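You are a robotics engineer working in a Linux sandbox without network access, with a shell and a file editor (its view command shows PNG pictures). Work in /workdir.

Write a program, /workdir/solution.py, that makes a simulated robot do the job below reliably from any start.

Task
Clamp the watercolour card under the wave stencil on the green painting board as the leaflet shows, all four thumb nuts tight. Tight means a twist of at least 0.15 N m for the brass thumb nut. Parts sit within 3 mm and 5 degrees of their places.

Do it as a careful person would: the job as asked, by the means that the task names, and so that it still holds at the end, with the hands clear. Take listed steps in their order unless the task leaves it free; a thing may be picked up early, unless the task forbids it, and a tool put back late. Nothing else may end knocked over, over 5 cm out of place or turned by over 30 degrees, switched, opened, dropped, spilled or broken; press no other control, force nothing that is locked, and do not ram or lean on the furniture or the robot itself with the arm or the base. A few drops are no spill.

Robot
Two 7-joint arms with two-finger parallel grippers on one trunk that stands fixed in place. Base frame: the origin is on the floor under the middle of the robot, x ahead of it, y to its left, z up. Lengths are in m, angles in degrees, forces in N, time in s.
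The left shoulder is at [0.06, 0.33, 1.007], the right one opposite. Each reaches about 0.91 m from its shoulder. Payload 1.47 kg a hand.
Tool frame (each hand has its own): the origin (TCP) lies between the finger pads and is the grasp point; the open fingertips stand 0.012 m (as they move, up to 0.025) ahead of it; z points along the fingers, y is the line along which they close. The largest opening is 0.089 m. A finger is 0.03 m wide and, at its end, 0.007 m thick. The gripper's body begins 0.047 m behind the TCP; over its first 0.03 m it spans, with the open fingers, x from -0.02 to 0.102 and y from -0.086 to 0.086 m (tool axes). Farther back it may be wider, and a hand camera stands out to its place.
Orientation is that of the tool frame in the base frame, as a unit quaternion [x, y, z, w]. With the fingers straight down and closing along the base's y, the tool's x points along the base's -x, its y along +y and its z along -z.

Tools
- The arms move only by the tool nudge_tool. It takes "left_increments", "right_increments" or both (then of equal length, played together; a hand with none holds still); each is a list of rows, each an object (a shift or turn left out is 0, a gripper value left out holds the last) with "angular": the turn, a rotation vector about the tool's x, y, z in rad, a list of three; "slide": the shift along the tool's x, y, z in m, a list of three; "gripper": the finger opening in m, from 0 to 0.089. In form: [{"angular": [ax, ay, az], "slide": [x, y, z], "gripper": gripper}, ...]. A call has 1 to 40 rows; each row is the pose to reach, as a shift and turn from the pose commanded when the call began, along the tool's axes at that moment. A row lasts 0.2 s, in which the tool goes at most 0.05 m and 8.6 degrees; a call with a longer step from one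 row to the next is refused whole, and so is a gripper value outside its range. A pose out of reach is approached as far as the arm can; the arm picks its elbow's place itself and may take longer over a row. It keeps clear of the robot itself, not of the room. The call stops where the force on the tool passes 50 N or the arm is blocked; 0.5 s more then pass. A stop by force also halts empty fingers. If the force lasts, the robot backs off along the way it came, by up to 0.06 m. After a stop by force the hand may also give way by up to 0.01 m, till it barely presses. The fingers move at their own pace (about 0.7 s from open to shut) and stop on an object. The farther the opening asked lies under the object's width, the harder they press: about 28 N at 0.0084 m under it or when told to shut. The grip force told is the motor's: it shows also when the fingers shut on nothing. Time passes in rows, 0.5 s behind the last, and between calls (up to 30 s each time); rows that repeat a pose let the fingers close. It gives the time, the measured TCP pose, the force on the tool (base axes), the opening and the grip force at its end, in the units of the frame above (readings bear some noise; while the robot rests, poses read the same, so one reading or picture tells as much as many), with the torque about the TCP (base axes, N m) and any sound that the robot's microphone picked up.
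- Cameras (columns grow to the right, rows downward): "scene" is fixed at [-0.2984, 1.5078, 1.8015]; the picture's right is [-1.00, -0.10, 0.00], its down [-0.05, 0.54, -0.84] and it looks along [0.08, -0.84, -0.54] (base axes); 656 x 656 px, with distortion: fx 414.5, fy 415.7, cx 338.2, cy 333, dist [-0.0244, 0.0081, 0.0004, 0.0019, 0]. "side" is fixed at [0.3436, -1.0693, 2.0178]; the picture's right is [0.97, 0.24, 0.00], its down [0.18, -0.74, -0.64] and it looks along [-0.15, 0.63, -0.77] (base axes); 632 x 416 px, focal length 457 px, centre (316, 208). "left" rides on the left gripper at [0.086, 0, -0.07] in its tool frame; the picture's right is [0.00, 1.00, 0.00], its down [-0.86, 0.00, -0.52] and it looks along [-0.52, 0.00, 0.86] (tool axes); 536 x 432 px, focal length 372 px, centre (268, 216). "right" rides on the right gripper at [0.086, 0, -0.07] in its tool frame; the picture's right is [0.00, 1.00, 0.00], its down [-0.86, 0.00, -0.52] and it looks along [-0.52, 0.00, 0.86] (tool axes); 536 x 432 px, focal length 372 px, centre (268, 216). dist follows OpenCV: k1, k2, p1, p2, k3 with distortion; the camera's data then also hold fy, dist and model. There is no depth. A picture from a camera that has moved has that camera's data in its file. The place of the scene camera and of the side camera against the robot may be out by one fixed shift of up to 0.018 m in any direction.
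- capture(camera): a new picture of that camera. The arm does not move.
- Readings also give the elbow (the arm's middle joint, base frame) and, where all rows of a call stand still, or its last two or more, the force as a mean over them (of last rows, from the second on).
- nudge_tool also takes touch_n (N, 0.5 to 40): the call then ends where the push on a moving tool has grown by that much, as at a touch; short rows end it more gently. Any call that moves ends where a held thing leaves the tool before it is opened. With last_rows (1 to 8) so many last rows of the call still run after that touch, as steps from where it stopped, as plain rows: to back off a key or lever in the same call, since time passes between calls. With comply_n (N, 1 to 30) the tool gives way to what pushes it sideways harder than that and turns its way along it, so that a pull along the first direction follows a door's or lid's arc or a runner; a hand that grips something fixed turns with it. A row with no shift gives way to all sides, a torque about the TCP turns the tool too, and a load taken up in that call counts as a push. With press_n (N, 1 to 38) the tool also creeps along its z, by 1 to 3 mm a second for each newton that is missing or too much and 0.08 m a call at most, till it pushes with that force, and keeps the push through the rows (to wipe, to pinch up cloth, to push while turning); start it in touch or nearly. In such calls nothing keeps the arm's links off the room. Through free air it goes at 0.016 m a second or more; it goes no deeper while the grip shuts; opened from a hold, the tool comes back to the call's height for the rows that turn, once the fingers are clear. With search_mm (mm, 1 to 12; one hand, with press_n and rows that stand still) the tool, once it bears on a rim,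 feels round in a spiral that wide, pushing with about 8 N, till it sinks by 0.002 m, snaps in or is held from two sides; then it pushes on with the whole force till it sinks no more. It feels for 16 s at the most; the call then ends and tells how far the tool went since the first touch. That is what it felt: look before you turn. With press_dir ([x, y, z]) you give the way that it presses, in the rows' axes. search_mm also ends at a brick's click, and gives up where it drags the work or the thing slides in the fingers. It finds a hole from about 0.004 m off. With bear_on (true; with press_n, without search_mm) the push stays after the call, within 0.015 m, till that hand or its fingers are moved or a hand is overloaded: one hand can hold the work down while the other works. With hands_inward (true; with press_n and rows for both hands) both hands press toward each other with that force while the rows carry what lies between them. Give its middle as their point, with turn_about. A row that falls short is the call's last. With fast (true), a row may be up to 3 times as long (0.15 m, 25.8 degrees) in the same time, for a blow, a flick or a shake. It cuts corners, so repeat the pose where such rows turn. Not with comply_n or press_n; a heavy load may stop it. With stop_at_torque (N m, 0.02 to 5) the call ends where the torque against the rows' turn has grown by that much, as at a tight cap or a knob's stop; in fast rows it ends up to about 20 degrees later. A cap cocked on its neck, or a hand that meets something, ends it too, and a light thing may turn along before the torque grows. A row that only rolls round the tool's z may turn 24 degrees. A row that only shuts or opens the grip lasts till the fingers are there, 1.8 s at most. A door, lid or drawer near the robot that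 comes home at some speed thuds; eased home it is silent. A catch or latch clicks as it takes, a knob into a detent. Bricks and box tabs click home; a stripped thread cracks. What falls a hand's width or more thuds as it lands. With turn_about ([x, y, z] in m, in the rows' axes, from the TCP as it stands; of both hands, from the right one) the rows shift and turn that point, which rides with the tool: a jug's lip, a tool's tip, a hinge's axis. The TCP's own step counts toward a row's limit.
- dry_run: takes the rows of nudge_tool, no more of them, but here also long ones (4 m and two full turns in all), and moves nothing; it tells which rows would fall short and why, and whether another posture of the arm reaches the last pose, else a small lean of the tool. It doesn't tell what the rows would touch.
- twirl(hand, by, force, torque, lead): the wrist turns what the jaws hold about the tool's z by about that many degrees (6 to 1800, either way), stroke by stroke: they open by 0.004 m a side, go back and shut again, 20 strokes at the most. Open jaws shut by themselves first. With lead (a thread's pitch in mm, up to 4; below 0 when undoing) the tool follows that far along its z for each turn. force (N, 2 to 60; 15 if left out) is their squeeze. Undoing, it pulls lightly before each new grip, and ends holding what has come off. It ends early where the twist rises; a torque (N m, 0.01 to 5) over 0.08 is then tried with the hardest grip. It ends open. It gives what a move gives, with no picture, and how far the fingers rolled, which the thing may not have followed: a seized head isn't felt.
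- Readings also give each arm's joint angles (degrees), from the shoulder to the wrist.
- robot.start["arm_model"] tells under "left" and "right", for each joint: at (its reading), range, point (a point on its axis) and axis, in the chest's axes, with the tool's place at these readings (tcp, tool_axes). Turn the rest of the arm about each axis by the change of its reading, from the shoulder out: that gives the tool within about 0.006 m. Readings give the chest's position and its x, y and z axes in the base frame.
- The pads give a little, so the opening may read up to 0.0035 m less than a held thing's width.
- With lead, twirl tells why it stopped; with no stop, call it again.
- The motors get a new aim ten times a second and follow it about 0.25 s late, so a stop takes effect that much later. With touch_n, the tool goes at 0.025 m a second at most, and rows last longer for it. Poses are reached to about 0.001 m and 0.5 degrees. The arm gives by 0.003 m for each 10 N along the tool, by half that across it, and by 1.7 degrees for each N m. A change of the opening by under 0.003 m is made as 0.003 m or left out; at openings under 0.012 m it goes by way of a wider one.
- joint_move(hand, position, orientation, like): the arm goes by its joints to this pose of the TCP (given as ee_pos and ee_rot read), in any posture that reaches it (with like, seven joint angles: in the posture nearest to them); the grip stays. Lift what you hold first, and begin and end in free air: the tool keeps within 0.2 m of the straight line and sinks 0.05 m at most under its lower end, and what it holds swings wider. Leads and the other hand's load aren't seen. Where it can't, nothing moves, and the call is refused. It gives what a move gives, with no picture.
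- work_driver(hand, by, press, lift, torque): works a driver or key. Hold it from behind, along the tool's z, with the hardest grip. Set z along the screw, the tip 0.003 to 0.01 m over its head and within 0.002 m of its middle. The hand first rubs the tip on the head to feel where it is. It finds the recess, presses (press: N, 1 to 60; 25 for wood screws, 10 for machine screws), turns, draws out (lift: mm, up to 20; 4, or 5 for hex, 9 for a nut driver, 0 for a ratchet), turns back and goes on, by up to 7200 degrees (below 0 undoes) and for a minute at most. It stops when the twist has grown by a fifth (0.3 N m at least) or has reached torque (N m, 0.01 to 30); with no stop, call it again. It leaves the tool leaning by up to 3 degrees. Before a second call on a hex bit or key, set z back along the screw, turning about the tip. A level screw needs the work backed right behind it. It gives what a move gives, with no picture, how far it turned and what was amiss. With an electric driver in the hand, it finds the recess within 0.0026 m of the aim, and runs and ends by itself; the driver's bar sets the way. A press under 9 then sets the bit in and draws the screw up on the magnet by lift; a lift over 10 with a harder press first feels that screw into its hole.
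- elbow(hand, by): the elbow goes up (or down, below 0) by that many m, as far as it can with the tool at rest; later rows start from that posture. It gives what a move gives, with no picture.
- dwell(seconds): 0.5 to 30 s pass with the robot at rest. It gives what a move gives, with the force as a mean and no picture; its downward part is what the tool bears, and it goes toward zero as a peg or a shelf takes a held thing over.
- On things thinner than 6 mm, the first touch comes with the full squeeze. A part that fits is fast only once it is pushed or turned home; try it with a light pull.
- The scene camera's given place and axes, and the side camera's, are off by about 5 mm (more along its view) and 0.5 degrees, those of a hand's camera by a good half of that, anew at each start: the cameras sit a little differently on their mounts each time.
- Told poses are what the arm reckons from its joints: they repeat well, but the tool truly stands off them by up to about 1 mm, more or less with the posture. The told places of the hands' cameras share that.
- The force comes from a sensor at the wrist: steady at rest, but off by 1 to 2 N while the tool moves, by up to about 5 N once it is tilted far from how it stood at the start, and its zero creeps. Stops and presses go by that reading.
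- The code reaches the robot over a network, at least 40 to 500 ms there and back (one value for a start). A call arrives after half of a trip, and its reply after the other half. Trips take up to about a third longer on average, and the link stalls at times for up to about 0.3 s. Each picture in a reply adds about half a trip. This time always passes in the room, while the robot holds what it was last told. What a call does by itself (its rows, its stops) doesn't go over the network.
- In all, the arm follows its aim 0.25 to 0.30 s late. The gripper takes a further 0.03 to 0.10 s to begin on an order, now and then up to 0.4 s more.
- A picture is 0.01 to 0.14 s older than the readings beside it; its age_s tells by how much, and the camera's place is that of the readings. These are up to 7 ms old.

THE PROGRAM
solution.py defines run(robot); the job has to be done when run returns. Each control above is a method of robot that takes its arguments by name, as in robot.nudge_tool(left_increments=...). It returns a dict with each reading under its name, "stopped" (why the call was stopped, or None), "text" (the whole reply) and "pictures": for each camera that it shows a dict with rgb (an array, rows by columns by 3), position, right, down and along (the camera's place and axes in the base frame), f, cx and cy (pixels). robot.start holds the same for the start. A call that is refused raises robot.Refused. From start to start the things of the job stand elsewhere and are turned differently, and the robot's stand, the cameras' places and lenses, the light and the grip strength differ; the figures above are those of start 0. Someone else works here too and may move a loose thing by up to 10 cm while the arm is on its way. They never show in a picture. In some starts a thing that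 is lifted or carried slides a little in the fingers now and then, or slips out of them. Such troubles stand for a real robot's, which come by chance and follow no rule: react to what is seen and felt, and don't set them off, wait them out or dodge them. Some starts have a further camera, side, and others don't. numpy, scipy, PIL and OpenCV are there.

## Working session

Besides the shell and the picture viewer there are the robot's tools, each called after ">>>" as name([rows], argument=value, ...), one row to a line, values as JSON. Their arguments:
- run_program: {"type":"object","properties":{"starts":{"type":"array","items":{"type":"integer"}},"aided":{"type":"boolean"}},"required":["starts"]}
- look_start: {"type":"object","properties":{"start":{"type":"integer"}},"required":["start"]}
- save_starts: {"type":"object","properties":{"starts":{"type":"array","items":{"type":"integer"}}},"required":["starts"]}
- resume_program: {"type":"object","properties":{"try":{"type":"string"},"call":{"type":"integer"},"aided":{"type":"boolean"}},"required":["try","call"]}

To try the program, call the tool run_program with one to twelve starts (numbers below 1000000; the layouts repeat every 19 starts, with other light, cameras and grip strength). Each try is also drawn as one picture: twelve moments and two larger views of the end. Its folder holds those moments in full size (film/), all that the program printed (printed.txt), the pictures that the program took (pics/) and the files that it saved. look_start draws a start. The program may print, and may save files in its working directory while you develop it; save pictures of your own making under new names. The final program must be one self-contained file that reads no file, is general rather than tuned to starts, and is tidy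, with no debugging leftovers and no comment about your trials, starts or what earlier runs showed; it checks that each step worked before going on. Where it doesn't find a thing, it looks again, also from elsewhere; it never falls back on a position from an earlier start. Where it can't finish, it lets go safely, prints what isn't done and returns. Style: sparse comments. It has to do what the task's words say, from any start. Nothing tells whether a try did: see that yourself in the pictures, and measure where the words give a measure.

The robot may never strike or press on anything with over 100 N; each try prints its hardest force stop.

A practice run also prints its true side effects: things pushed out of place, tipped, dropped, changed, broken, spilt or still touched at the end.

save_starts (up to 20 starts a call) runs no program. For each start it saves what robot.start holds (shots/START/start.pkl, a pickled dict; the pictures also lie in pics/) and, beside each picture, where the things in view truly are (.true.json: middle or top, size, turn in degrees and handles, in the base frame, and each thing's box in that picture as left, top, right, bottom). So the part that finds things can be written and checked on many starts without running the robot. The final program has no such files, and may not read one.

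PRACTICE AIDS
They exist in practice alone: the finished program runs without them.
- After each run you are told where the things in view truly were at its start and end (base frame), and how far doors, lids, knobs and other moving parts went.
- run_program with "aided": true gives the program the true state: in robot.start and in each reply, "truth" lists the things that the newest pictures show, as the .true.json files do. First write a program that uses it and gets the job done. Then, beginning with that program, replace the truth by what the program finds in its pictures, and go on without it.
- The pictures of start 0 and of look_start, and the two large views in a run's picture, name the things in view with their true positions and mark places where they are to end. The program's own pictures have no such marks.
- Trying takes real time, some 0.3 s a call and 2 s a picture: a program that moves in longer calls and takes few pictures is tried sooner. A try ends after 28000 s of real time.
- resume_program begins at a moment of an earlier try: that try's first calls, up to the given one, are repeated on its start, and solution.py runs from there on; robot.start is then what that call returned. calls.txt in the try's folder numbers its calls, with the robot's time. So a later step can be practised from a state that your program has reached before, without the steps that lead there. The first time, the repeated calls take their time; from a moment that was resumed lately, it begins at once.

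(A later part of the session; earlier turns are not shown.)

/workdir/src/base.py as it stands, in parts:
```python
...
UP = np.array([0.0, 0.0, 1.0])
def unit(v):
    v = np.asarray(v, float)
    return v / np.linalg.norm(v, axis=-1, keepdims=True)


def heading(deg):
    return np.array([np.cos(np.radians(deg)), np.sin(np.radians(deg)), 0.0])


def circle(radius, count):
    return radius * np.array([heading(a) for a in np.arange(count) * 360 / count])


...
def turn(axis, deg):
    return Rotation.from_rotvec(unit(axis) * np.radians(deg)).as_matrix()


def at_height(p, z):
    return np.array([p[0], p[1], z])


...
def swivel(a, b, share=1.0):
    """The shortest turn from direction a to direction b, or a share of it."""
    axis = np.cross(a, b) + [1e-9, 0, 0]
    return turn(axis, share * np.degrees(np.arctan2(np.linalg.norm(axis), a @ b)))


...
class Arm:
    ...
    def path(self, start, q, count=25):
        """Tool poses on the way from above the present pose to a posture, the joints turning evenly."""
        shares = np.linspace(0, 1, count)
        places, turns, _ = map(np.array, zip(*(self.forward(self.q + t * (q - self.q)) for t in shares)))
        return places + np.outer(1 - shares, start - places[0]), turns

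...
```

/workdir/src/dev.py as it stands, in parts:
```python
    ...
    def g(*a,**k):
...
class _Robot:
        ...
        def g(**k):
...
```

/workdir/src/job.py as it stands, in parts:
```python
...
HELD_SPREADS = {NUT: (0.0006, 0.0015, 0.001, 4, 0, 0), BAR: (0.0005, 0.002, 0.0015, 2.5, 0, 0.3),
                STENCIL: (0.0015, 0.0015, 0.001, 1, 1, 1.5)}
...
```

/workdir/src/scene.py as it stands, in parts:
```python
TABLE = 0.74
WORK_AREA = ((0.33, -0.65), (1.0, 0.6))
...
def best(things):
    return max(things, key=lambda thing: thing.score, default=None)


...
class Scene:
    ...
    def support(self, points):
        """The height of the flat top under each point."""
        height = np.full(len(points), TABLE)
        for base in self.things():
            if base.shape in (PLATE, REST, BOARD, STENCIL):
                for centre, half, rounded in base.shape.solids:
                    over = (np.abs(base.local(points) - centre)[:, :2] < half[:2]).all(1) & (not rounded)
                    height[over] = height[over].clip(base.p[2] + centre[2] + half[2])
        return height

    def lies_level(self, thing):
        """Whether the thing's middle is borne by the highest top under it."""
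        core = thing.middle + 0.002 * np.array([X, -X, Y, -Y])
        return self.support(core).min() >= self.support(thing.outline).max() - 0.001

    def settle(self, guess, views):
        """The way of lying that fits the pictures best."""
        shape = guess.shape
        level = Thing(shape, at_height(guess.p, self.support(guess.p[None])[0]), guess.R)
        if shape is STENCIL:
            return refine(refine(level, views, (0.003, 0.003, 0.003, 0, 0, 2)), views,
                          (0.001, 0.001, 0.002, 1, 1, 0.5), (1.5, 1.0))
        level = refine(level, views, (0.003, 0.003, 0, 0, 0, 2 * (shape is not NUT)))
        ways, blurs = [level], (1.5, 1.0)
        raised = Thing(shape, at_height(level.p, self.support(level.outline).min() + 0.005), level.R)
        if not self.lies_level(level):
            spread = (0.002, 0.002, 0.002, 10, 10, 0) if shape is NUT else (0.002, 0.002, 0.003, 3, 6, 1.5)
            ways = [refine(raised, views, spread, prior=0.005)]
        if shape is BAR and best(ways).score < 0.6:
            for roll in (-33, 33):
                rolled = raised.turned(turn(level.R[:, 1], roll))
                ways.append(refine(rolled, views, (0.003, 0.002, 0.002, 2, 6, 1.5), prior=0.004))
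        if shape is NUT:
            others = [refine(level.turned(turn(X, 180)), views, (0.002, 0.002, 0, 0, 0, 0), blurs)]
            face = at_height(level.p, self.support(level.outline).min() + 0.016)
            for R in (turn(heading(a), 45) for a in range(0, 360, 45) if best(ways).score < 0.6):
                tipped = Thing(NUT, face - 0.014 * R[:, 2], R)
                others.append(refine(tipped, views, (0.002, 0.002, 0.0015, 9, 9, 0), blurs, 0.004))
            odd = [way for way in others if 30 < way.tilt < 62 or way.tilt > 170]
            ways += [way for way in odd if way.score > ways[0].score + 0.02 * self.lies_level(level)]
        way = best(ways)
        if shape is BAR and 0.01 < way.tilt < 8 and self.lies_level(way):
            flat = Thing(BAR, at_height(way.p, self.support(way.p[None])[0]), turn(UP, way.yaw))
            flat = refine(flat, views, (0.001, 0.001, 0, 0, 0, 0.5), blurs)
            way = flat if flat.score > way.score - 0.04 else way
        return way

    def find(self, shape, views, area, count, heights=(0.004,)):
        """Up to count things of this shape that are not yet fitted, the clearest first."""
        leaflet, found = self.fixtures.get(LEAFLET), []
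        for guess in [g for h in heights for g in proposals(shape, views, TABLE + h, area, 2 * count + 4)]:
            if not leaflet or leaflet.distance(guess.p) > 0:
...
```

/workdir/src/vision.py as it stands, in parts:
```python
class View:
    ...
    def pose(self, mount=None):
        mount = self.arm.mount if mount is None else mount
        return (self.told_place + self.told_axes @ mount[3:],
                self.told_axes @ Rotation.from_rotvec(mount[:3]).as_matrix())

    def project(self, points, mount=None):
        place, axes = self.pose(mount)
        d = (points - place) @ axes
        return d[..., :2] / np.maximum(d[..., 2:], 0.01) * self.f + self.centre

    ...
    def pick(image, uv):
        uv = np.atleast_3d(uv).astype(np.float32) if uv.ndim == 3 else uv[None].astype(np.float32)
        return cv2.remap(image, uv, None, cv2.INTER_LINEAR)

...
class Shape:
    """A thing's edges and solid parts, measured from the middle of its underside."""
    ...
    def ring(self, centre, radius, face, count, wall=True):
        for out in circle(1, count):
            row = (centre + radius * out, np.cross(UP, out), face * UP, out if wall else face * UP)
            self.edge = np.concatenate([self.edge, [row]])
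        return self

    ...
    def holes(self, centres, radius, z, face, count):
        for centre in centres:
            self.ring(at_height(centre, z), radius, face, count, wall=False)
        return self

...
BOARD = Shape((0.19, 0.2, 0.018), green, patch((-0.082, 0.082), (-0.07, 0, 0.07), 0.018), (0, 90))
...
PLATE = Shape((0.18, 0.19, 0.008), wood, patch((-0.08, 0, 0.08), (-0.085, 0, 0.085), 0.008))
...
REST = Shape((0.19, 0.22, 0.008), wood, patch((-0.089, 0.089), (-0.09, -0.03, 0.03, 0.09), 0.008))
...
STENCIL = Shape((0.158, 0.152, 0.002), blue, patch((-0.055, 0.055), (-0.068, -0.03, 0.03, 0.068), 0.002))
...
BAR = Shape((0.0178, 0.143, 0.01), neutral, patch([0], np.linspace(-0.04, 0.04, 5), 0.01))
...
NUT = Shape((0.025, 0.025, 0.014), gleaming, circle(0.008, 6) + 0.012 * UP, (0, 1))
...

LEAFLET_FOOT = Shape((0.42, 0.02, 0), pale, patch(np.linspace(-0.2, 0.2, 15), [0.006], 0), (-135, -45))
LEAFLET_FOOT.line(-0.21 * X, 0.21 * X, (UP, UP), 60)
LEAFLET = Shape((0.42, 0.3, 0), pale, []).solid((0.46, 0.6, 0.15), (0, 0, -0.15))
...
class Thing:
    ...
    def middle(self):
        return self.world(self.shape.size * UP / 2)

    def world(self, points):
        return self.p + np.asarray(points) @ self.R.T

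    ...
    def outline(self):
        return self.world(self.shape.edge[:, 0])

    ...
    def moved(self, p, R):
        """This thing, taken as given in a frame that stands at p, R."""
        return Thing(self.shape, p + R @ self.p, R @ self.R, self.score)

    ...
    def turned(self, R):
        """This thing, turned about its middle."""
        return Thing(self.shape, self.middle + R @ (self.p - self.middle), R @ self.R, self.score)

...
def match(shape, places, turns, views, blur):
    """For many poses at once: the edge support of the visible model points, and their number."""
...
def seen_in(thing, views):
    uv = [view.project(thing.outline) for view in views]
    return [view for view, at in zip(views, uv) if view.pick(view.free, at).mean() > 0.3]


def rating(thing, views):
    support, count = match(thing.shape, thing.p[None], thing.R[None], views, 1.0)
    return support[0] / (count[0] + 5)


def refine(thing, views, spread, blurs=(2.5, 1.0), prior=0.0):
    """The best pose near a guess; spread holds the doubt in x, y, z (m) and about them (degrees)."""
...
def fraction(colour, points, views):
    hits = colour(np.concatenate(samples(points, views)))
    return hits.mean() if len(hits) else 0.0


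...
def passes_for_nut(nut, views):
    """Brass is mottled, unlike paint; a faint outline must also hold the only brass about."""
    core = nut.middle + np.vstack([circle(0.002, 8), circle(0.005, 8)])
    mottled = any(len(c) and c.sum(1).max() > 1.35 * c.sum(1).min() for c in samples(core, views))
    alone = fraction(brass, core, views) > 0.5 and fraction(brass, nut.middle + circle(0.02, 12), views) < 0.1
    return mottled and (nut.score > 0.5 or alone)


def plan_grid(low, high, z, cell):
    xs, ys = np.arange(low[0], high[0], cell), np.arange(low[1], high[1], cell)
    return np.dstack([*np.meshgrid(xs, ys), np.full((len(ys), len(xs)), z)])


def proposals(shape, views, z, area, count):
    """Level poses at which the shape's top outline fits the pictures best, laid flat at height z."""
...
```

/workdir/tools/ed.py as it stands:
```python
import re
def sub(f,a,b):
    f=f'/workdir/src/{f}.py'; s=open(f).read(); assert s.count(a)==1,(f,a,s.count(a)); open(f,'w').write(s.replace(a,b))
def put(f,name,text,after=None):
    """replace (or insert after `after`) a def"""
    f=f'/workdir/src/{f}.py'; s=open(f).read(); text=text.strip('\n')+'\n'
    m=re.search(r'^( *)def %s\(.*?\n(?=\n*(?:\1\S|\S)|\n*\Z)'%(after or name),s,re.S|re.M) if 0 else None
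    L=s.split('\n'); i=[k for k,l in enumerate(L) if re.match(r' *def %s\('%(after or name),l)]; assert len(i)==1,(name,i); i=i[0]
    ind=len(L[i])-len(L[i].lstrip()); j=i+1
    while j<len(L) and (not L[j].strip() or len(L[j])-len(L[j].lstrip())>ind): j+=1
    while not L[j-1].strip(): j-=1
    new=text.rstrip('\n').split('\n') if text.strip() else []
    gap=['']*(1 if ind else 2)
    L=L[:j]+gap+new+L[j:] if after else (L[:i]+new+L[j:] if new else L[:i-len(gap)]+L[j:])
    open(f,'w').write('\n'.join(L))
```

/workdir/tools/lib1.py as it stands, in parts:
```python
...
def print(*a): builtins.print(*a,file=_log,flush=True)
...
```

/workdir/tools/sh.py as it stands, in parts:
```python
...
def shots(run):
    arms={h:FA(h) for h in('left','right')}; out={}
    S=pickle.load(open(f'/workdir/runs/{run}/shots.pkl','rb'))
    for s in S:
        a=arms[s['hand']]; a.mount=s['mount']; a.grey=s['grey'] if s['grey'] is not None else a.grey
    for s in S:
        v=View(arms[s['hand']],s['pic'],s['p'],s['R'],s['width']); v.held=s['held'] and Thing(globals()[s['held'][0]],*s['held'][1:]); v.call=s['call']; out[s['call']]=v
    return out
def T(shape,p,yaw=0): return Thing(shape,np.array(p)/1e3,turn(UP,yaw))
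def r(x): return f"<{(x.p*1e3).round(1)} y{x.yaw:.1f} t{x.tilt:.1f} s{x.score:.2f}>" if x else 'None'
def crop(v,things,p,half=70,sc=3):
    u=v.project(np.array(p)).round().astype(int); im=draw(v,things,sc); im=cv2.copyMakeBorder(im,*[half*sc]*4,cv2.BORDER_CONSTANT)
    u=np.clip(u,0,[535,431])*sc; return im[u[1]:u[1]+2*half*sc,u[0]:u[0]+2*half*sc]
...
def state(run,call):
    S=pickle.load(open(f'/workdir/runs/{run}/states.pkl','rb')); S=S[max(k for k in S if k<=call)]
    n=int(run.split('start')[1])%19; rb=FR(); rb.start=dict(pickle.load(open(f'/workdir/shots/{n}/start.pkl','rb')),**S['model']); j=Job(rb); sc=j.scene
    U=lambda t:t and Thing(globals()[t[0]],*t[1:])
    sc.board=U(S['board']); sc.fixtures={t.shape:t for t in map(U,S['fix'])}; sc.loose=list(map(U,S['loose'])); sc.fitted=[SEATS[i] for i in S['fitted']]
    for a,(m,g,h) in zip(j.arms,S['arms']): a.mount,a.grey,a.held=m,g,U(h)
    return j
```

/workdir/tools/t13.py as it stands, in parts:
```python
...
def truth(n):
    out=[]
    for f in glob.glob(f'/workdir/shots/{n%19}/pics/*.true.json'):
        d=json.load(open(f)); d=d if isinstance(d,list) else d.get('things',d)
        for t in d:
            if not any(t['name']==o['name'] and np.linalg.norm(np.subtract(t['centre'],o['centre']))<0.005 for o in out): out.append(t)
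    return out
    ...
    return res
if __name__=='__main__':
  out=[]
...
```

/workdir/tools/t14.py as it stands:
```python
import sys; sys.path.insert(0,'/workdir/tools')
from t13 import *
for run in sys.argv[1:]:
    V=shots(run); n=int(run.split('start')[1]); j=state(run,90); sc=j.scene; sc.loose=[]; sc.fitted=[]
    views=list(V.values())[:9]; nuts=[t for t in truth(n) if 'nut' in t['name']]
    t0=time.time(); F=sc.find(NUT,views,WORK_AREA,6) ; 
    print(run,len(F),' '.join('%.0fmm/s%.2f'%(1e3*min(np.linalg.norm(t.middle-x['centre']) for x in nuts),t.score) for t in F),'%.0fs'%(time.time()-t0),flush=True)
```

View /workdir/view/a.png

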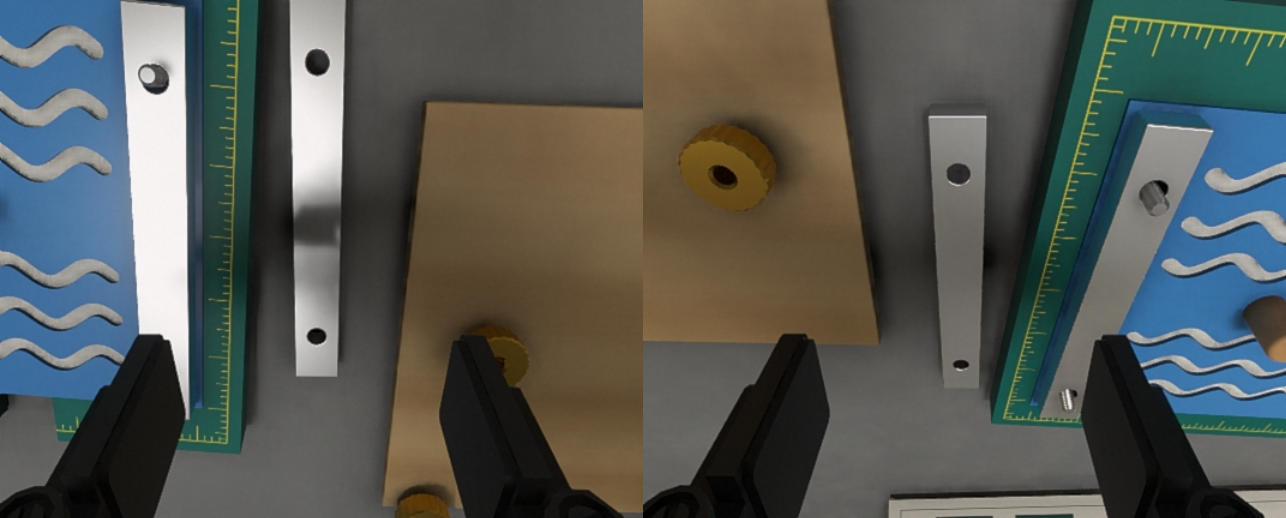

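```bash
cd /workdir; for s in 90 96; do grep "truth.*nut\|truth brass" runs/026_start$s/log.txt | tail -5; done; cat > /tmp/a.py <<'E'
import sys; sys.path.insert(0,'/workdir/tools')
from sh import *
rows=[]
for run,lo,hi,p in (('026_start90',520,557,None),('026_start96',421,457,(0.593,-0.214,0.7525))):
    V=shots(run); ks=[k for k in V if lo<k<=hi]; views=[V[k] for k in ks]; print(ks)
    j=state(run,hi); sc=j.scene
    p=p or (0.673,-0.271,0.76)
    G=[g for h in (0.004,0.02) for g in proposals(NUT,views,TABLE+h,WORK_AREA,8)]
    print([ (r(g)) for g in G if np.linalg.norm((g.p-p)[:2])<0.03], [round(float(g.score),2) for g in G])
    vs=[v for v in views if v.pick(v.free,v.project(np.array([p]))).min()>0][:5]
    ims=[crop(v,[],p,30,4) for v in vs]; ims+=[ims[0]*0]*(5-len(ims)); rows.append(np.hstack(ims))
cv2.imwrite('/workdir/view/a.png',np.vstack(rows))
E
python3 /tmp/a.py; cat tools/off.py | head -40
```

```text
      truth brass thumb nu [0.594, -0.025, 0.784] 146.0 1
      truth brass thumb nu [0.594, -0.025, 0.782] -148.0 0
      truth brass thumb nu [0.594, -0.025, 0.78] -8.0 0
      truth brass thumb nu [0.698, -0.037, 0.777] -145.0 0
      truth brass thumb nu [0.594, -0.025, 0.777] 172.0 0
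      truth brass thumb nu [0.696, -0.106, 0.777] -51.0 179
      truth brass thumb nu [0.695, -0.106, 0.78] -51.0 179
      truth brass thumb nu [0.696, -0.106, 0.777] -50.0 180
      truth brass thumb nu [0.695, -0.106, 0.777] -80.0 180
      truth brass thumb nu [0.695, -0.107, 0.777] 102.0 180
[527, 531, 534, 537, 540, 547, 550, 553, 556]
['<[ 668. -268.  744.] y0.0 t0.0 s0.39>', '<[ 692. -276.  744.] y0.0 t0.0 s0.23>', '<[ 666. -270.  760.] y0.0 t0.0 s0.16>'] [0.39, 0.25, 0.24, 0.23, 0.19, 0.18, 0.13, 0.12, 0.29, 0.26, 0.23, 0.22, 0.2, 0.18, 0.17, 0.16]
[427, 430, 433, 436, 439, 446, 450, 453, 456]
['<[ 592. -220.  744.] y0.0 t0.0 s0.14>'] [0.31, 0.17, 0.14, 0.14, 0.14, 0.13, 0.12, 0.12, 0.27, 0.25, 0.17, 0.17, 0.16, 0.15, 0.14, 0.13]
import sys,time; sys.path.insert(0,'/workdir/tools')
from ds import *; from mont import mont
exec(open('/workdir/src/base.py').read()+open('/workdir/src/vision.py').read()+open('/workdir/src/scene.py').read()+open('/workdir/src/plan.py').read()+open('/workdir/src/job.py').read())
np.set_printoptions(suppress=True,linewidth=220,precision=4)
class FA:
    def __init__(s,h): s.hand=h; s.mount=np.zeros(6); s.grey=np.ones(3,np.float32)
def views(d):
    arms={h:FA(h) for h in('left','right')}; V=[]
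    for s in d['shots']:
        v=View(arms[s['hand']],s['pic'],s['p'],s['R'],s['width']); v.tag=s['tag']; V.append(v)
    for a in arms.values():
        px=np.concatenate([v.rgb[::4,::4][v.free[::4,::4]>0] for v in V if v.arm is a and v.tag=='survey'])
        g=np.median(px,0)
        for k in range(3):
            c=px/g; g=np.median(px[(c.max(1)<1.15*c.min(1))&(abs(np.log(c.mean(1)+1e-3))<.35)],0)
        a.grey=g.astype(np.float32)
    return arms,V
def sel(V,h,*tags): return [v for v in V if v.arm.hand==h and v.tag in tags]
def draw(v,things,sc=1):
    im=cv2.resize(v.rgb[...,::-1].astype(np.uint8),None,fx=sc,fy=sc,interpolation=cv2.INTER_CUBIC)
    for t in things:
        P=t.world(t.shape.edge[:,0]); ray=v.pose()[0]-P
        vis=np.maximum((t.shape.edge[:,2]@t.R.T*ray).sum(1),(t.shape.edge[:,3]@t.R.T*ray).sum(1))>0
        for u in v.project(P)[vis]: cv2.circle(im,tuple(np.round(((u+.5)*sc-.5)*16).astype(int).tolist()),16,(255,0,255),-1,cv2.LINE_AA,4)
    return im
def calibrated(d):
    arms,V=views(d); cal=pickle.load(open('/workdir/view/cal.pkl','rb'))
    for h in arms: arms[h].mount=cal[d['n'],h]
    return arms,V
def near(T,p): return min(T,key=lambda t:np.linalg.norm(np.array(t['centre'])-p))
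AREA=((.35,-.65),(1.0,.5))
```

View /workdir/view/a.png

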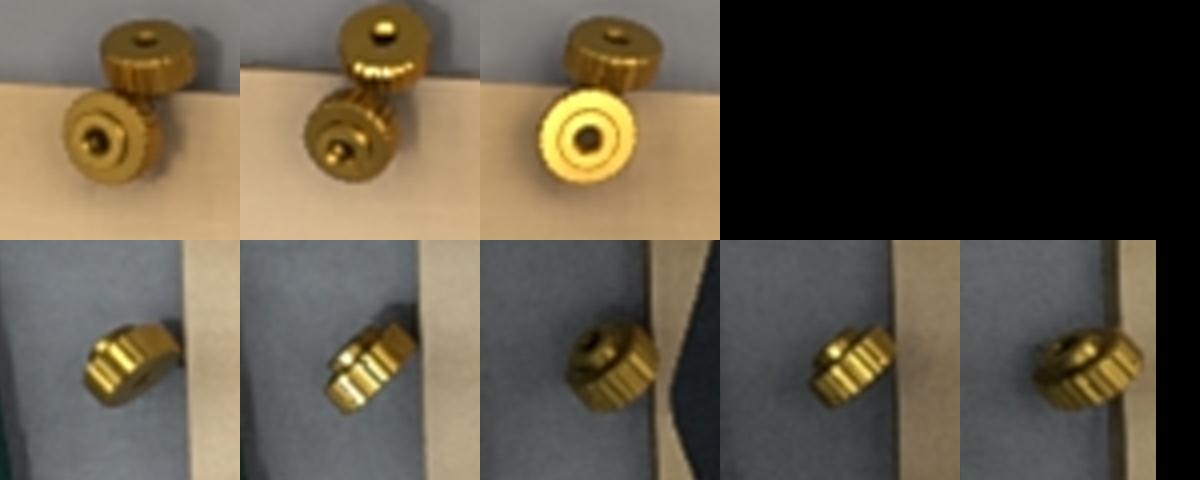

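```bash
cd /workdir; cat > /tmp/a.py <<'E'
import sys; sys.path.insert(0,'/workdir/tools')
from sh import *
ims=[]
for run,k,p in (('026_start89',451,(740.1,-196.6,747)),('026_start92',363,(494.2,-176,747)),('026_start96',464,(690,-215,750)),('026_start89',456,None),('026_start96',469,None),('026_start96',418,None)):
    V=shots(run); v=V[k]
    if p is None: t=v.held.moved(v.p,v.R)
    else: t=T(NUT,p[:2]+(740,)).turned(turn(X,180))
    ims.append(np.vstack([crop(v,[],t.middle,50,2),crop(v,[t],t.middle,50,2)]))
cv2.imwrite('/workdir/view/a.png',cv2.resize(np.hstack(ims),None,fx=1.3,fy=1.3))
E
python3 /tmp/a.py; for d in runs/022_start*; do awk '/> start_thread/{match($0,/\] R\(/); s=$0; sub(/\] R\(.*/,"",s); n=split(s,a," "); z=a[n]; k=0; printf "\n"} /= rows/{ if(k<3 && z){ s=$0; sub(/\] R\(.*/,"",s); n=split(s,a," "); printf "%.1f ", a[n]-z; k++}}' $d/log.txt; done | sort | awk 'NF' | tr '\n' '|'
```

```text
4.8 0.5 -2.8 |5.4 4.0 4.0 |5.6 4.8 4.8 |5.8 4.8 4.8 |5.8 5.0 5.0 |5.9 5.1 5.1 |5.9 5.3 5.3 |5.9 5.6 5.6 |6.0 5.2 5.2 |6.0 5.5 5.5 |6.1 4.9 4.9 |6.1 5.0 5.0 |6.1 5.1 5.1 |6.1 5.3 5.3 |6.2 5.1 5.1 |6.2 5.2 5.2 |6.2 5.5 5.5 |6.3 5.3 5.3 |6.3 5.3 5.3 |6.3 5.7 5.7 |6.3 6.4 6.4 |6.4 5.2 5.2 |6.4 5.3 5.3 |6.4 5.4 5.4 |6.4 5.4 5.5 |6.4 5.6 5.5 |6.4 5.7 5.7 |6.5 4.5 4.5 |6.5 5.6 5.6 |6.6 5.2 5.2 |6.6 5.9 5.9 |6.7 5.9 5.9 |6.8 6.2 6.2 |6.9 5.3 5.3 |6.9 5.9 5.9 |6.9 6.2 6.3 |7.1 5.8 5.8 |7.1 5.9 6.0 |7.2 6.7 6.7 |7.3 6.0 6.0 |7.7 7.0 6.2 |8.1 6.1 6.1 |8.2 6.1 6.1 |8.2 6.2 6.2 |8.4 8.2 11.8 |8.5 6.2 6.2 |8.5 7.1 7.1 |8.5 8.6 13.2 |8.6 4.8 4.8 |8.6 5.6 5.6 |9.2 7.0 7.0 |
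```

View /workdir/view/a.png

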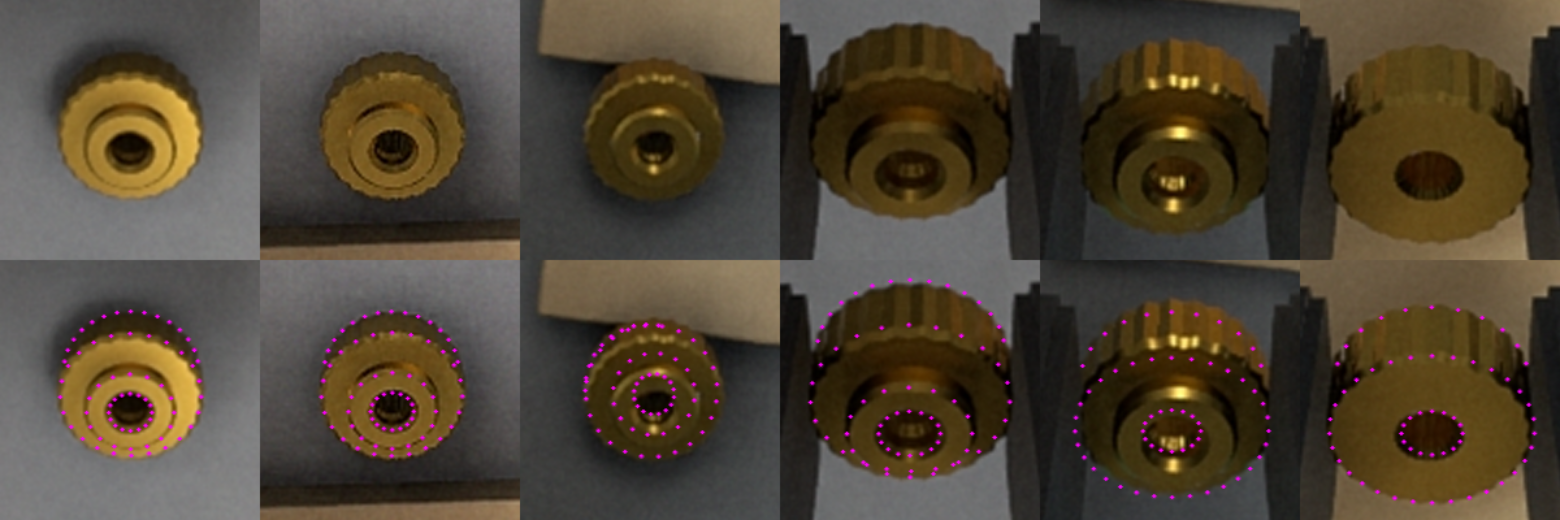

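```bash
cd /workdir; for d in runs/022_start*; do awk -v d=$d '/> start_thread/{match($0,/\] R\(/); s=$0; sub(/\] R\(.*/,"",s); n=split(s,a," "); z=a[n]; k=0} /= rows/{ if(k<3 && z){ s=$0; sub(/\] R\(.*/,"",s); n=split(s,a," "); if(a[n]-z<1) print d,$1; k++}}' $d/log.txt; done
cat > tools/t17.py <<'E'
import sys; sys.path.insert(0,'/workdir/tools')
from sh import *
def sphere(n):
    k=np.arange(n)+.5; z=1-2*k/n
    return np.array([np.sqrt(1-c*c)*heading(137.508*i)+c*UP for i,c in enumerate(z)])
TURNS=np.array([swivel(UP,a) for a in sphere(60)])
def merit(t,views,blur=1.0,base=0.35):
    s,c=match(t.shape,t.p[None],t.R[None],views,blur); return (s[0]-base*c[0])/len(views)
def tumble(guess,views,k=6):
    views=seen_in(guess,views)
    offs=0.003*np.array(list(product(range(-2,3),range(-2,3),range(-1,3))))
    out=[]
    for R in TURNS:
        P=guess.middle+offs-0.007*R[:,2]
        s,c=match(NUT,P,np.repeat(R[None],len(P),0),views,2.5); m=s-0.35*c
        out.append(Thing(NUT,P[m.argmax()],R,m.max()))
    out.sort(key=lambda t:-t.score)
    up=[t for t in out if t.tilt<90][:k//2]+[t for t in out if t.tilt>=90][:k//2]
    return [refine(t,views,(0.0015,0.0015,0.0015,10,10,0)) for t in up],views
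if __name__=='__main__':
  for run,lo,hi,p in (('026_start90',520,557,(668,-268,748)),('026_start90',520,557,(692,-276,740)),('026_start96',421,457,(592,-220,740)),('026_start96',421,457,(690,-219,740)),('026_start96',421,465,(690,-219,740)),
     ('026_start89',411,445,(740,-196,740)),('026_start89',411,445,(527,-119,740)),('026_start89',450,452,(740,-196,740)),('026_start92',312,346,(494,-176,740)),('026_start92',352,364,(494,-176,740)),('026_start96',463,465,(690,-219,740))):
    V=shots(run); views=[V[k] for k in V if lo<k<=hi]; t0=time.time()
    W,vs=tumble(T(NUT,p),views); W.sort(key=lambda t:-merit(t,vs))
    print(run,len(vs),'%.1fs'%(time.time()-t0),(W[0].middle*1e3).round(),' '.join('t%.0f/s%.2f/m%.1f'%(t.tilt,t.score,merit(t,vs)) for t in W))
E
python3 tools/t17.py; grep -h "truth brass" runs/026_start90/log.txt | grep " \[0.6[0-9]*, -0.2[67]" | tail -4;  grep -h "truth brass" runs/026_start96/log.txt | grep "0.593, -0.21\|0.69, -0.2" | tail -4
```

```text
runs/022_start68 885#291
runs/022_start68 893#292
026_start90 3 0.8s [ 670. -269.  758.] t31/s0.53/m11.3 t30/s0.53/m11.2 t30/s0.53/m11.2 t159/s0.46/m8.0 t160/s0.46/m8.0 t160/s0.46/m7.9
026_start90 4 0.9s [ 691. -276.  751.] t41/s0.45/m6.3 t6/s0.34/m-0.0 t5/s0.33/m-0.8 t124/s0.32/m-1.5 t126/s0.32/m-1.6 t120/s0.32/m-2.0
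026_start96 6 1.4s [ 589. -218.  752.] t92/s0.36/m0.9 t88/s0.36/m0.6 t88/s0.35/m0.5 t87/s0.35/m0.5 t104/s0.28/m-3.7 t169/s0.27/m-4.4
026_start96 6 1.6s [ 690. -216.  748.] t27/s0.53/m10.1 t26/s0.53/m10.1 t27/s0.53/m10.0 t155/s0.45/m6.5 t154/s0.45/m6.5 t155/s0.45/m6.4
026_start96 7 1.8s [ 690. -216.  748.] t27/s0.55/m11.0 t27/s0.55/m10.9 t27/s0.55/m10.9 t154/s0.44/m6.3 t154/s0.44/m6.3 t154/s0.44/m6.3
026_start89 6 1.5s [ 740. -197.  743.] t2/s0.57/m13.2 t2/s0.57/m13.2 t5/s0.57/m13.1 t179/s0.52/m12.4 t179/s0.52/m12.3 t179/s0.52/m12.2
026_start89 4 1.0s [ 527. -119.  747.] t3/s0.69/m17.2 t3/s0.69/m17.1 t2/s0.69/m17.1 t176/s0.42/m4.4 t176/s0.42/m4.3 t150/s0.36/m0.9
026_start89 1 0.3s [ 742. -194.  738.] t161/s0.51/m13.7 t169/s0.52/m13.6 t162/s0.51/m13.5 t21/s0.52/m11.8 t21/s0.52/m11.7 t20/s0.52/m11.6
026_start92 1 0.3s [ 489. -177.  725.] t9/s0.70/m21.8 t9/s0.69/m21.7 t6/s0.69/m21.1 t176/s0.56/m15.6 t176/s0.55/m15.2 t146/s0.35/m1.8
026_start92 3 0.8s [ 494. -176.  747.] t179/s0.58/m15.7 t178/s0.58/m15.5 t178/s0.58/m15.5 t12/s0.56/m12.5 t13/s0.56/m12.5 t12/s0.56/m12.5
026_start96 1 0.3s [ 690. -216.  748.] t27/s0.60/m17.5 t38/s0.59/m16.4 t39/s0.58/m16.2 t159/s0.44/m8.2 t159/s0.44/m7.9 t108/s0.32/m-0.2
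      truth brass thumb nu [0.691, -0.276, 0.751] 5.0 45
      truth brass thumb nu [0.621, -0.277, 0.755] 60.0 1
      truth brass thumb nu [0.621, -0.277, 0.805] 61.0 1
      truth brass thumb nu [0.621, -0.276, 0.805] 61.0 1
      truth brass thumb nu [0.593, -0.214, 0.752] 133.0 90
      truth brass thumb nu [0.69, -0.214, 0.751] -11.0 160
      truth brass thumb nu [0.69, -0.214, 0.831] -10.0 159
```

```bash
cd /workdir; tools/lg 022_start68 860 960 | cut -c1-150 | head -20; cat > tools/t18.py <<'E'
import sys; sys.path.insert(0,'/workdir/tools')
from t17 import *
FACE=Shape((0.025,0.025,0.014),gleaming,[]).ring(0.014*UP,0.0068,1,16,False).ring(0.014*UP,0.0088,1,16,False)
def busy(t,views): return rating(Thing(FACE,t.p,t.R),views)
if __name__=='__main__':
  for run,lo,hi,p in (('026_start90',520,557,(668,-268,748)),('026_start90',520,557,(692,-276,740)),('026_start96',421,457,(592,-220,740)),('026_start96',421,457,(690,-219,740)),('026_start96',421,465,(690,-219,740)),
     ('026_start89',411,445,(740,-196,740)),('026_start89',411,445,(527,-119,740)),('026_start89',450,452,(740,-196,740)),('026_start92',312,346,(494,-176,740)),('026_start92',352,364,(494,-176,740)),('026_start96',463,465,(690,-219,740))):
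    V=shots(run); views=[V[k] for k in V if lo<k<=hi]; t0=time.time()
    W,vs=tumble(T(NUT,p),views,2)
    print(run,len(vs),' '.join('t%.0f/s%.2f/b%.2f'%(t.tilt,t.score,busy(t,vs)) for t in W))
  for run in ['026_start%d'%k for k in range(88,98)]:
    V=shots(run); out=[]
    for k,v in V.items():
        if v.held and v.held.shape is NUT:
            t=v.held.moved(v.p,v.R); f=Thing(NUT,t.world(0.0193*UP),t.R@turn(Y,180))
            t,f=[refine(x,[v],HELD_SPREADS[NUT],prior=0.003) for x in (t,f)]
            out.append('%s%.2f/%.2f|%.2f/%.2f'%('U' if v.held.tilt<90 else '',t.score,busy(t,[v]),f.score,busy(f,[v])))
    print(run,' '.join(out[::2]))
E
python3 tools/t18.py
```

```text
863#287 = refit_held <NUT [-1.8 1.9 27.5] y90.0 t173.3 s0.64> pitch -6.7
863#287 = refit_board <BOARD [634.9 122.5 740. ] y89.8 t0.0 s0.53>
865#289 = line_up ([684.6 189.9 797.5] R(y-38 t0)) left [684.9 189.6 808.3] R(y-37 t0) F[ 0.7 0. -0.7] w24.8 J3 -30 J7 141 
865#289 > start_thread (left <NUT [ 68. -52. 30.] y0.0 t0.0 s0.00> [684.6 189.9 797.5] R(y-38 t0) 1)
868#290 = rows [touch_n] left [684.7 190.3 802.3] R(y-37 t0) F[ 0.4 -0.1 0.2] w24.8 J3 -30 J7 141 r10 TOUCH
885#291 = rows [press_n, press_dir, search_mm] left [679.9 193.5 798. ] R(y-35 t1) F[ 0.1 -0.7 3.6] w24.8 J3 -30 J7 142 
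893#292 = rows [press_n, press_dir, turn_about] left [682.6 192.5 794.7] R(y28 t0) F[1.3 1. 3.4] w24.8 J3 27 J7 -127 
896#293 = rows [touch_n] left [682.5 192.4 798.4] R(y28 t0) F[ 0.6 0.4 -0.5] w24.8 J3 27 J7 -127 
910#299 = refit_held <NUT [-1.7 1.6 27.2] y90.0 t176.1 s0.59> pitch -3.9
910#299 ! refit_board Lost line 1102
910#299 ! line_up Lost line 1102
910#299 ! fit_part Lost line 1102
910#299 > survey ()
956#330 = refit_held <NUT [ 0.5 -0.8 27.8] y90.0 t175.5 s0.58> pitch -4.5
026_start90 3 t31/s0.53/b0.09 t160/s0.46/b0.00
026_start90 4 t41/s0.45/b0.12 t120/s0.32/b0.00
026_start96 6 t88/s0.35/b0.27 t104/s0.28/b0.27
026_start96 6 t27/s0.53/b0.13 t155/s0.45/b0.00
026_start96 7 t27/s0.55/b0.13 t154/s0.44/b0.00
026_start89 6 t5/s0.57/b0.11 t179/s0.52/b0.00
026_start89 4 t3/s0.69/b0.01 t176/s0.42/b0.00
026_start89 1 t20/s0.52/b0.29 t161/s0.51/b0.00
026_start92 1 t9/s0.70/b0.06 t176/s0.55/b0.00
026_start92 3 t12/s0.56/b0.22 t178/s0.58/b0.00
026_start96 1 t38/s0.59/b0.16 t159/s0.44/b0.00
026_start88 0.65/0.01|0.39/0.00 0.52/0.02|0.30/0.00 0.56/0.03|0.38/0.00 0.54/0.02|0.37/0.00 0.50/0.02|0.33/0.00 0.46/0.05|0.29/0.00 0.55/0.02|0.41/0.00 0.55/0.01|0.36/0.00 0.57/0.03|0.35/0.00
026_start89 0.62/0.03|0.39/0.00 0.53/0.01|0.31/0.00 0.55/0.06|0.35/0.00 0.63/0.02|0.38/0.00
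026_start90 0.55/0.02|0.37/0.00 0.55/0.02|0.33/0.00 0.55/0.09|0.37/0.00
026_start91 0.58/0.03|0.38/0.00 0.56/0.02|0.34/0.00 0.61/0.02|0.37/0.00 0.52/0.02|0.35/0.00 0.35/0.14|0.29/0.00 0.35/0.15|0.28/0.00 0.32/0.07|0.24/0.00 0.56/0.01|0.39/0.00
026_start92 0.52/0.02|0.33/0.00 0.56/0.02|0.33/0.00
026_start93 0.65/0.04|0.42/0.00 0.58/0.03|0.37/0.00 0.54/0.02|0.35/0.00 0.57/0.02|0.39/0.00 0.31/0.33|0.51/0.00 0.39/0.19|0.55/0.00 U0.50/0.00|0.42/0.13
026_start94 
026_start95 0.54/0.07|0.37/0.00 0.56/0.02|0.33/0.00 0.55/0.02|0.33/0.00 0.57/0.02|0.38/0.00 0.34/0.15|0.21/0.00 0.53/0.02|0.33/0.00
026_start96 0.62/0.04|0.34/0.00 0.58/0.02|0.34/0.00 0.59/0.05|0.40/0.00 0.63/0.04|0.41/0.00 0.41/0.17|0.41/0.00
026_start97 0.54/0.06|0.33/0.00 0.55/0.02|0.31/0.00 0.58/0.02|0.33/0.00 0.54/0.02|0.35/0.00 0.55/0.03|0.34/0.00 0.68/0.01|0.38/0.00
```

```bash
cd /workdir; cat > /tmp/e.py <<'E'
import sys; sys.path.insert(0,'/workdir/tools')
from ed import *
sub('vision','''
LEAFLET_FOOT =''','''NUT_FACE = Shape(NUT.size, gleaming, []).holes([UP], 0.0068, 0.014, 1, 16).holes([UP], 0.0088, 0.014, 1, 16)
NUT_TURNS = np.array([turn(heading(137.5 * i), np.degrees(np.arccos(1 - (i + 0.5) / 30))) for i in range(60)])

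LEAFLET_FOOT =''')
put('vision','x','''
def likelihood(thing, views):
    """A fit's score, less any edges on a nut's blank face, which would be those of its collar."""
    facing = [view for view in views if unit(view.pose()[0] - thing.p) @ thing.R[:, 2] > 0.55]
    if thing.shape is NUT and facing:
        return thing.score - 0.02 - rating(Thing(NUT_FACE, thing.p, thing.R), facing)
    return thing.score


def tumbled_nuts(middle, floors, views):
    """The best few fits of a nut near a point, with its axis any way and its lowest point on a floor."""
    spots, ways = middle + plan_grid((-0.009, -0.009), (0.01, 0.01), -middle[2], 0.003).reshape(-1, 3), []
    for R, floor in product(NUT_TURNS, floors):
        nut = Thing(NUT, -0.007 * R[:, 2], R)
        places = spots + nut.p + (floor - nut.outline[:, 2].min()) * UP
        support, count = match(NUT, places, np.tile(R, (len(places), 1, 1)), views, 2.5)
        merit = support - 0.3 * count
        ways.append(Thing(NUT, places[merit.argmax()], R, merit.max()))
    ways.sort(key=lambda way: -way.score)
    for low, high in ((0, 60), (60, 120), (120, 180)):
        for way in [way for way in ways if low <= way.tilt < high][:3]:
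            yield refine(way, views, (0.0015, 0.0015, 0.0015, 10, 10, 0), prior=0.003)
''',after='refine')
put('scene','settle','''
    def settle(self, guess, views):
        """The way of lying that fits the pictures best."""
        shape = guess.shape
        level = Thing(shape, at_height(guess.p, self.support(guess.p[None])[0]), guess.R)
        if shape is STENCIL:
            return refine(refine(level, views, (0.003, 0.003, 0.003, 0, 0, 2)), views,
                          (0.001, 0.001, 0.002, 1, 1, 0.5), (1.5, 1.0))
        level = refine(level, views, (0.003, 0.003, 0, 0, 0, 2 * (shape is BAR)))
        return (self.settle_bar if shape is BAR else self.settle_nut)(level, views)

    def settle_bar(self, level, views):
        raised = Thing(BAR, at_height(level.p, self.support(level.outline).min() + 0.005), level.R)
        way = level
        if not self.lies_level(level):
            way = refine(raised, views, (0.002, 0.002, 0.003, 3, 6, 1.5), prior=0.005)
        if way.score < 0.6:
            rolled = [raised.turned(turn(level.R[:, 1], roll)) for roll in (-33, 33)]
            way = best([way] + [refine(bar, views, (0.003, 0.002, 0.002, 2, 6, 1.5), prior=0.004) for bar in rolled])
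        if 0.01 < way.tilt < 8 and self.lies_level(way):
            flat = Thing(BAR, at_height(way.p, self.support(way.p[None])[0]), turn(UP, way.yaw))
            flat = refine(flat, views, (0.001, 0.001, 0, 0, 0, 0.5), (1.5, 1.0))
            way = flat if flat.score > way.score - 0.04 else way
        return way

    def settle_nut(self, level, views):
        views, borne = seen_in(level, views), self.lies_level(level)
        if not views or fraction(gleaming, level.middle + circle(0.005, 8), views) < 0.3:
            return level
        if borne and likelihood(level, views) > 0.57:
            return level
        ways = list(tumbled_nuts(level.middle, set(self.support(level.middle + circle(0.016, 12))), views))
        if borne:
            ways = [level] + [way for way in ways if way.tilt > 15]
        return max(ways, key=lambda way: likelihood(way, views))
''')
sub('scene','if base.shape in (PLATE, REST, BOARD, STENCIL):','if base.shape in (PLATE, REST, BOARD, STENCIL) or (base.shape is BAR and base not in self.loose):')
E
python3 /tmp/e.py; cat > tools/t19.py <<'E'
import sys; sys.path.insert(0,'/workdir/tools')
from sh import *
for run,lo,hi in (('026_start90',520,557),('026_start90',480,520),('026_start96',421,457),('026_start89',411,445),('026_start92',312,346),('026_start94',193,230)):
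    V=shots(run); views=[V[k] for k in V if lo<k<=hi]; t0=time.time(); sc=state(run,hi).scene; sc.loose=[]
    F=sc.find(NUT,views,WORK_AREA,4-sum(p.shape is NUT for p in sc.fitted),(0.004,0.02))
    print(run,'%.0fs'%(time.time()-t0),' '.join('%s t%.0f/s%.2f'%((t.middle*1e3).round(),t.tilt,t.score) for t in F))
E
python3 tools/t19.py
```

```text
026_start90 18s 
026_start90 19s 
026_start96 18s [ 690. -214.  752.] t155/s0.45 [ 593. -215.  751.] t88/s0.35
026_start89 12s [ 527. -119.  747.] t0/s0.68 [ 740. -197.  747.] t179/s0.52
026_start92 14s [706. -94. 747.] t0/s0.71 [ 616. -280.  755.] t0/s0.64 [ 495. -176.  747.] t0/s0.61
026_start94 18s [ 757. -365.  747.] t0/s0.72 [ 503. -195.  755.] t0/s0.69 [ 594. -213.  755.] t0/s0.63 [ 629. -368.  755.] t130/s0.37
```

```bash
cd /workdir; grep -h "truth brass" runs/026_start94/log.txt | tail -5; sed -i 's/circle(0.02, 12), views) < 0.1$/circle(0.02, 12), views) < 0.3/' src/vision.py; cat tools/t13.py | head -12; cat > /tmp/a.py <<'E'
import sys; sys.path.insert(0,'/workdir/tools')
from sh import *
run='026_start94'; V=shots(run); views=[V[k] for k in V if 193<k<=230]; p=(0.629,-0.365,0.752)
vs=[v for v in views if v.pick(v.free,v.project(np.array([p]))).min()>0][:5]
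cv2.imwrite('/workdir/view/a.png',np.hstack([crop(v,[],p,30,4) for v in vs]))
E
python3 /tmp/a.py; (python3 tools/t14.py $(cd runs; ls -d 022_start*) > /tmp/o1 &  python3 tools/t19.py | head -2; python3 tools/t14.py $(cd runs; ls -d 026_start*) > /tmp/o2; wait); cat /tmp/o1 /tmp/o2
```

```text
import sys,json,glob; sys.path.insert(0,'/workdir/tools')
from sh import *
def truth(n):
    out=[]
    for f in glob.glob(f'/workdir/shots/{n%19}/pics/*.true.json'):
        d=json.load(open(f)); d=d if isinstance(d,list) else d.get('things',d)
        for t in d:
            if not any(t['name']==o['name'] and np.linalg.norm(np.subtract(t['centre'],o['centre']))<0.005 for o in out): out.append(t)
    return out
def hollow(t,views):
    res=[]
    for v in views:
026_start90 19s [ 668. -267.  760.] t160/s0.46 [ 694. -276.  755.] t138/s0.36
026_start90 21s [ 668. -267.  759.] t160/s0.48 [ 695. -277.  752.] t139/s0.37
022_start58 4 1mm/s0.72 0mm/s0.70 1mm/s0.68 4mm/s0.36 11s
022_start65 4 1mm/s0.66 1mm/s0.64 1mm/s0.63 1mm/s0.60 16s
022_start66 4 0mm/s0.70 1mm/s0.69 1mm/s0.66 14mm/s0.42 14s
022_start67 4 1mm/s0.68 1mm/s0.65 0mm/s0.60 3mm/s0.58 12s
022_start68 4 1mm/s0.67 1mm/s0.65 1mm/s0.64 1mm/s0.63 9s
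022_start69 4 1mm/s0.64 1mm/s0.62 1mm/s0.61 1mm/s0.55 13s
022_start70 4 1mm/s0.71 1mm/s0.71 1mm/s0.70 1mm/s0.66 9s
022_start71 4 1mm/s0.66 0mm/s0.63 1mm/s0.60 5mm/s0.41 14s
022_start72 4 1mm/s0.64 1mm/s0.64 0mm/s0.58 4mm/s0.39 11s
022_start73 4 1mm/s0.69 1mm/s0.67 1mm/s0.67 1mm/s0.65 11s
022_start74 4 1mm/s0.71 1mm/s0.69 1mm/s0.67 0mm/s0.64 17s
022_start75 4 3mm/s0.71 1mm/s0.66 2mm/s0.62 4mm/s0.36 9s
026_start88 4 1mm/s0.67 2mm/s0.66 1mm/s0.63 1mm/s0.61 9s
026_start89 4 1mm/s0.71 0mm/s0.71 0mm/s0.71 1mm/s0.64 8s
026_start90 4 0mm/s0.68 0mm/s0.67 0mm/s0.66 4mm/s0.42 9s
026_start91 4 1mm/s0.70 0mm/s0.65 1mm/s0.63 5mm/s0.41 11s
026_start92 4 1mm/s0.71 1mm/s0.65 1mm/s0.65 0mm/s0.63 11s
026_start93 5 0mm/s0.68 1mm/s0.66 1mm/s0.65 1mm/s0.62 495mm/s0.54 11s
026_start94 4 2mm/s0.73 1mm/s0.68 1mm/s0.61 5mm/s0.37 10s
026_start95 4 0mm/s0.66 0mm/s0.65 4mm/s0.39 12mm/s0.33 12s
026_start96 4 1mm/s0.73 1mm/s0.70 0mm/s0.68 12mm/s0.39 12s
026_start97 4 1mm/s0.70 1mm/s0.64 1mm/s0.63 2mm/s0.62 12s
```

View /workdir/view/a.png

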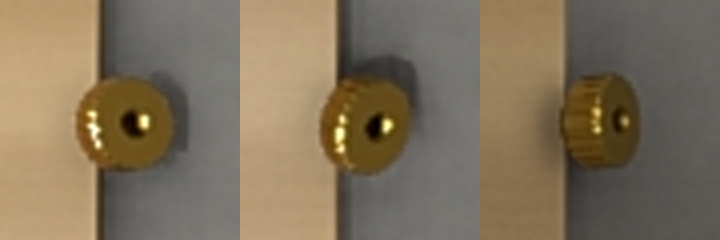

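```bash
cd /workdir; cat > tools/t20.py <<'E'
import sys; sys.path.insert(0,'/workdir/tools')
from t13 import *
CASES=[]
for run in '022_start58 022_start66 022_start71 022_start72 022_start75 026_start90 026_start91 026_start94 026_start95 026_start96'.split():
    n=int(run.split('start')[1])
    for t in truth(n):
        if 'nut' in t['name'] and t.get('tilt',0)>10: CASES.append((run,0,None,t['centre'],t['tilt']))
CASES+=[('026_start90',520,557,(.668,-.267,.760),160),('026_start90',520,557,(.691,-.276,.751),45),('026_start96',421,457,(.593,-.214,.752),90),('026_start96',421,457,(.69,-.214,.751),160),('026_start89',411,445,(.740,-.1966,.747),180)]
def load(c):
    run,lo,hi,p,tilt=c; V=shots(run); sc=state(run,hi or 90).scene; sc.loose=[]
    views=[V[k] for k in V if lo<k<=hi] if hi else list(V.values())[:9]
    return sc,seen_in(Thing(NUT,np.array(p)-0.007*UP,np.eye(3)),views)
if __name__=='__main__':
  for c in CASES:
    sc,views=load(c); p=np.array(c[3])
    W=list(tumbled_nuts(p+[.002,.002,0],set(sc.support(p+circle(.016,12))),views)); W.sort(key=lambda w:-w.score)
    seen=[]; 
    for w in W:
        if all(w.R[:,2]@o.R[:,2]<0.97 for o in seen): seen.append(w)
    print(c[0][-2:],len(views),c[4],' '.join('t%.0f/%.0fmm/s%.2f/l%.2f'%(w.tilt,1e3*np.linalg.norm(w.middle-p),w.score,likelihood(w,views)) for w in seen[:4]))
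E
python3 tools/t20.py
```

```text
58 2 46 t54/7mm/s0.37/l0.22 t94/4mm/s0.36/l0.36 t164/7mm/s0.36/l0.36 t17/3mm/s0.36/l0.22
66 3 50 t100/8mm/s0.42/l0.42 t19/3mm/s0.33/l0.23 t122/4mm/s0.32/l0.32 t49/5mm/s0.32/l0.20
71 5 46 t138/4mm/s0.41/l0.41 t13/5mm/s0.40/l0.29 t73/6mm/s0.33/l0.33 t101/3mm/s0.31/l0.31
72 4 54 t50/2mm/s0.41/l0.27 t27/5mm/s0.40/l0.26 t121/4mm/s0.39/l0.39 t12/5mm/s0.39/l0.24
75 3 43 t10/5mm/s0.42/l0.32 t131/4mm/s0.36/l0.36 t163/2mm/s0.33/l0.33 t99/7mm/s0.31/l0.31
90 5 46 t138/4mm/s0.40/l0.40 t13/6mm/s0.39/l0.25 t72/6mm/s0.34/l0.34 t162/1mm/s0.34/l0.34
91 5 54 t26/5mm/s0.43/l0.28 t12/4mm/s0.41/l0.26 t121/5mm/s0.41/l0.41 t156/1mm/s0.37/l0.37
94 3 43 t4/5mm/s0.41/l0.28 t131/5mm/s0.37/l0.37 t160/5mm/s0.32/l0.32 t112/9mm/s0.32/l0.32
95 1 46 t30/4mm/s0.38/l0.27 t67/5mm/s0.36/l0.28 t129/6mm/s0.33/l0.33 t150/11mm/s0.32/l0.32
95 5 42 t39/2mm/s0.46/l0.32 t133/4mm/s0.39/l0.39 t158/2mm/s0.32/l0.32 t103/5mm/s0.30/l0.30
96 3 46 t81/12mm/s0.39/l0.39 t15/4mm/s0.37/l0.28 t162/7mm/s0.34/l0.34 t89/4mm/s0.33/l0.33
90 3 160 t19/5mm/s0.54/l0.43 t159/0mm/s0.46/l0.46 t124/2mm/s0.33/l0.33 t127/3mm/s0.32/l0.32
90 4 45 t41/1mm/s0.45/l0.31 t138/5mm/s0.37/l0.37 t21/3mm/s0.34/l0.19 t123/5mm/s0.32/l0.32
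96 6 90 t89/1mm/s0.35/l0.35 t55/8mm/s0.30/l0.14 t177/4mm/s0.28/l0.28 t106/5mm/s0.28/l0.28
96 6 160 t27/3mm/s0.53/l0.39 t155/2mm/s0.45/l0.45
89 6 180 t0/4mm/s0.57/l0.44 t179/0mm/s0.52/l0.52 t141/3mm/s0.40/l0.40 t91/7mm/s0.30/l0.30
```

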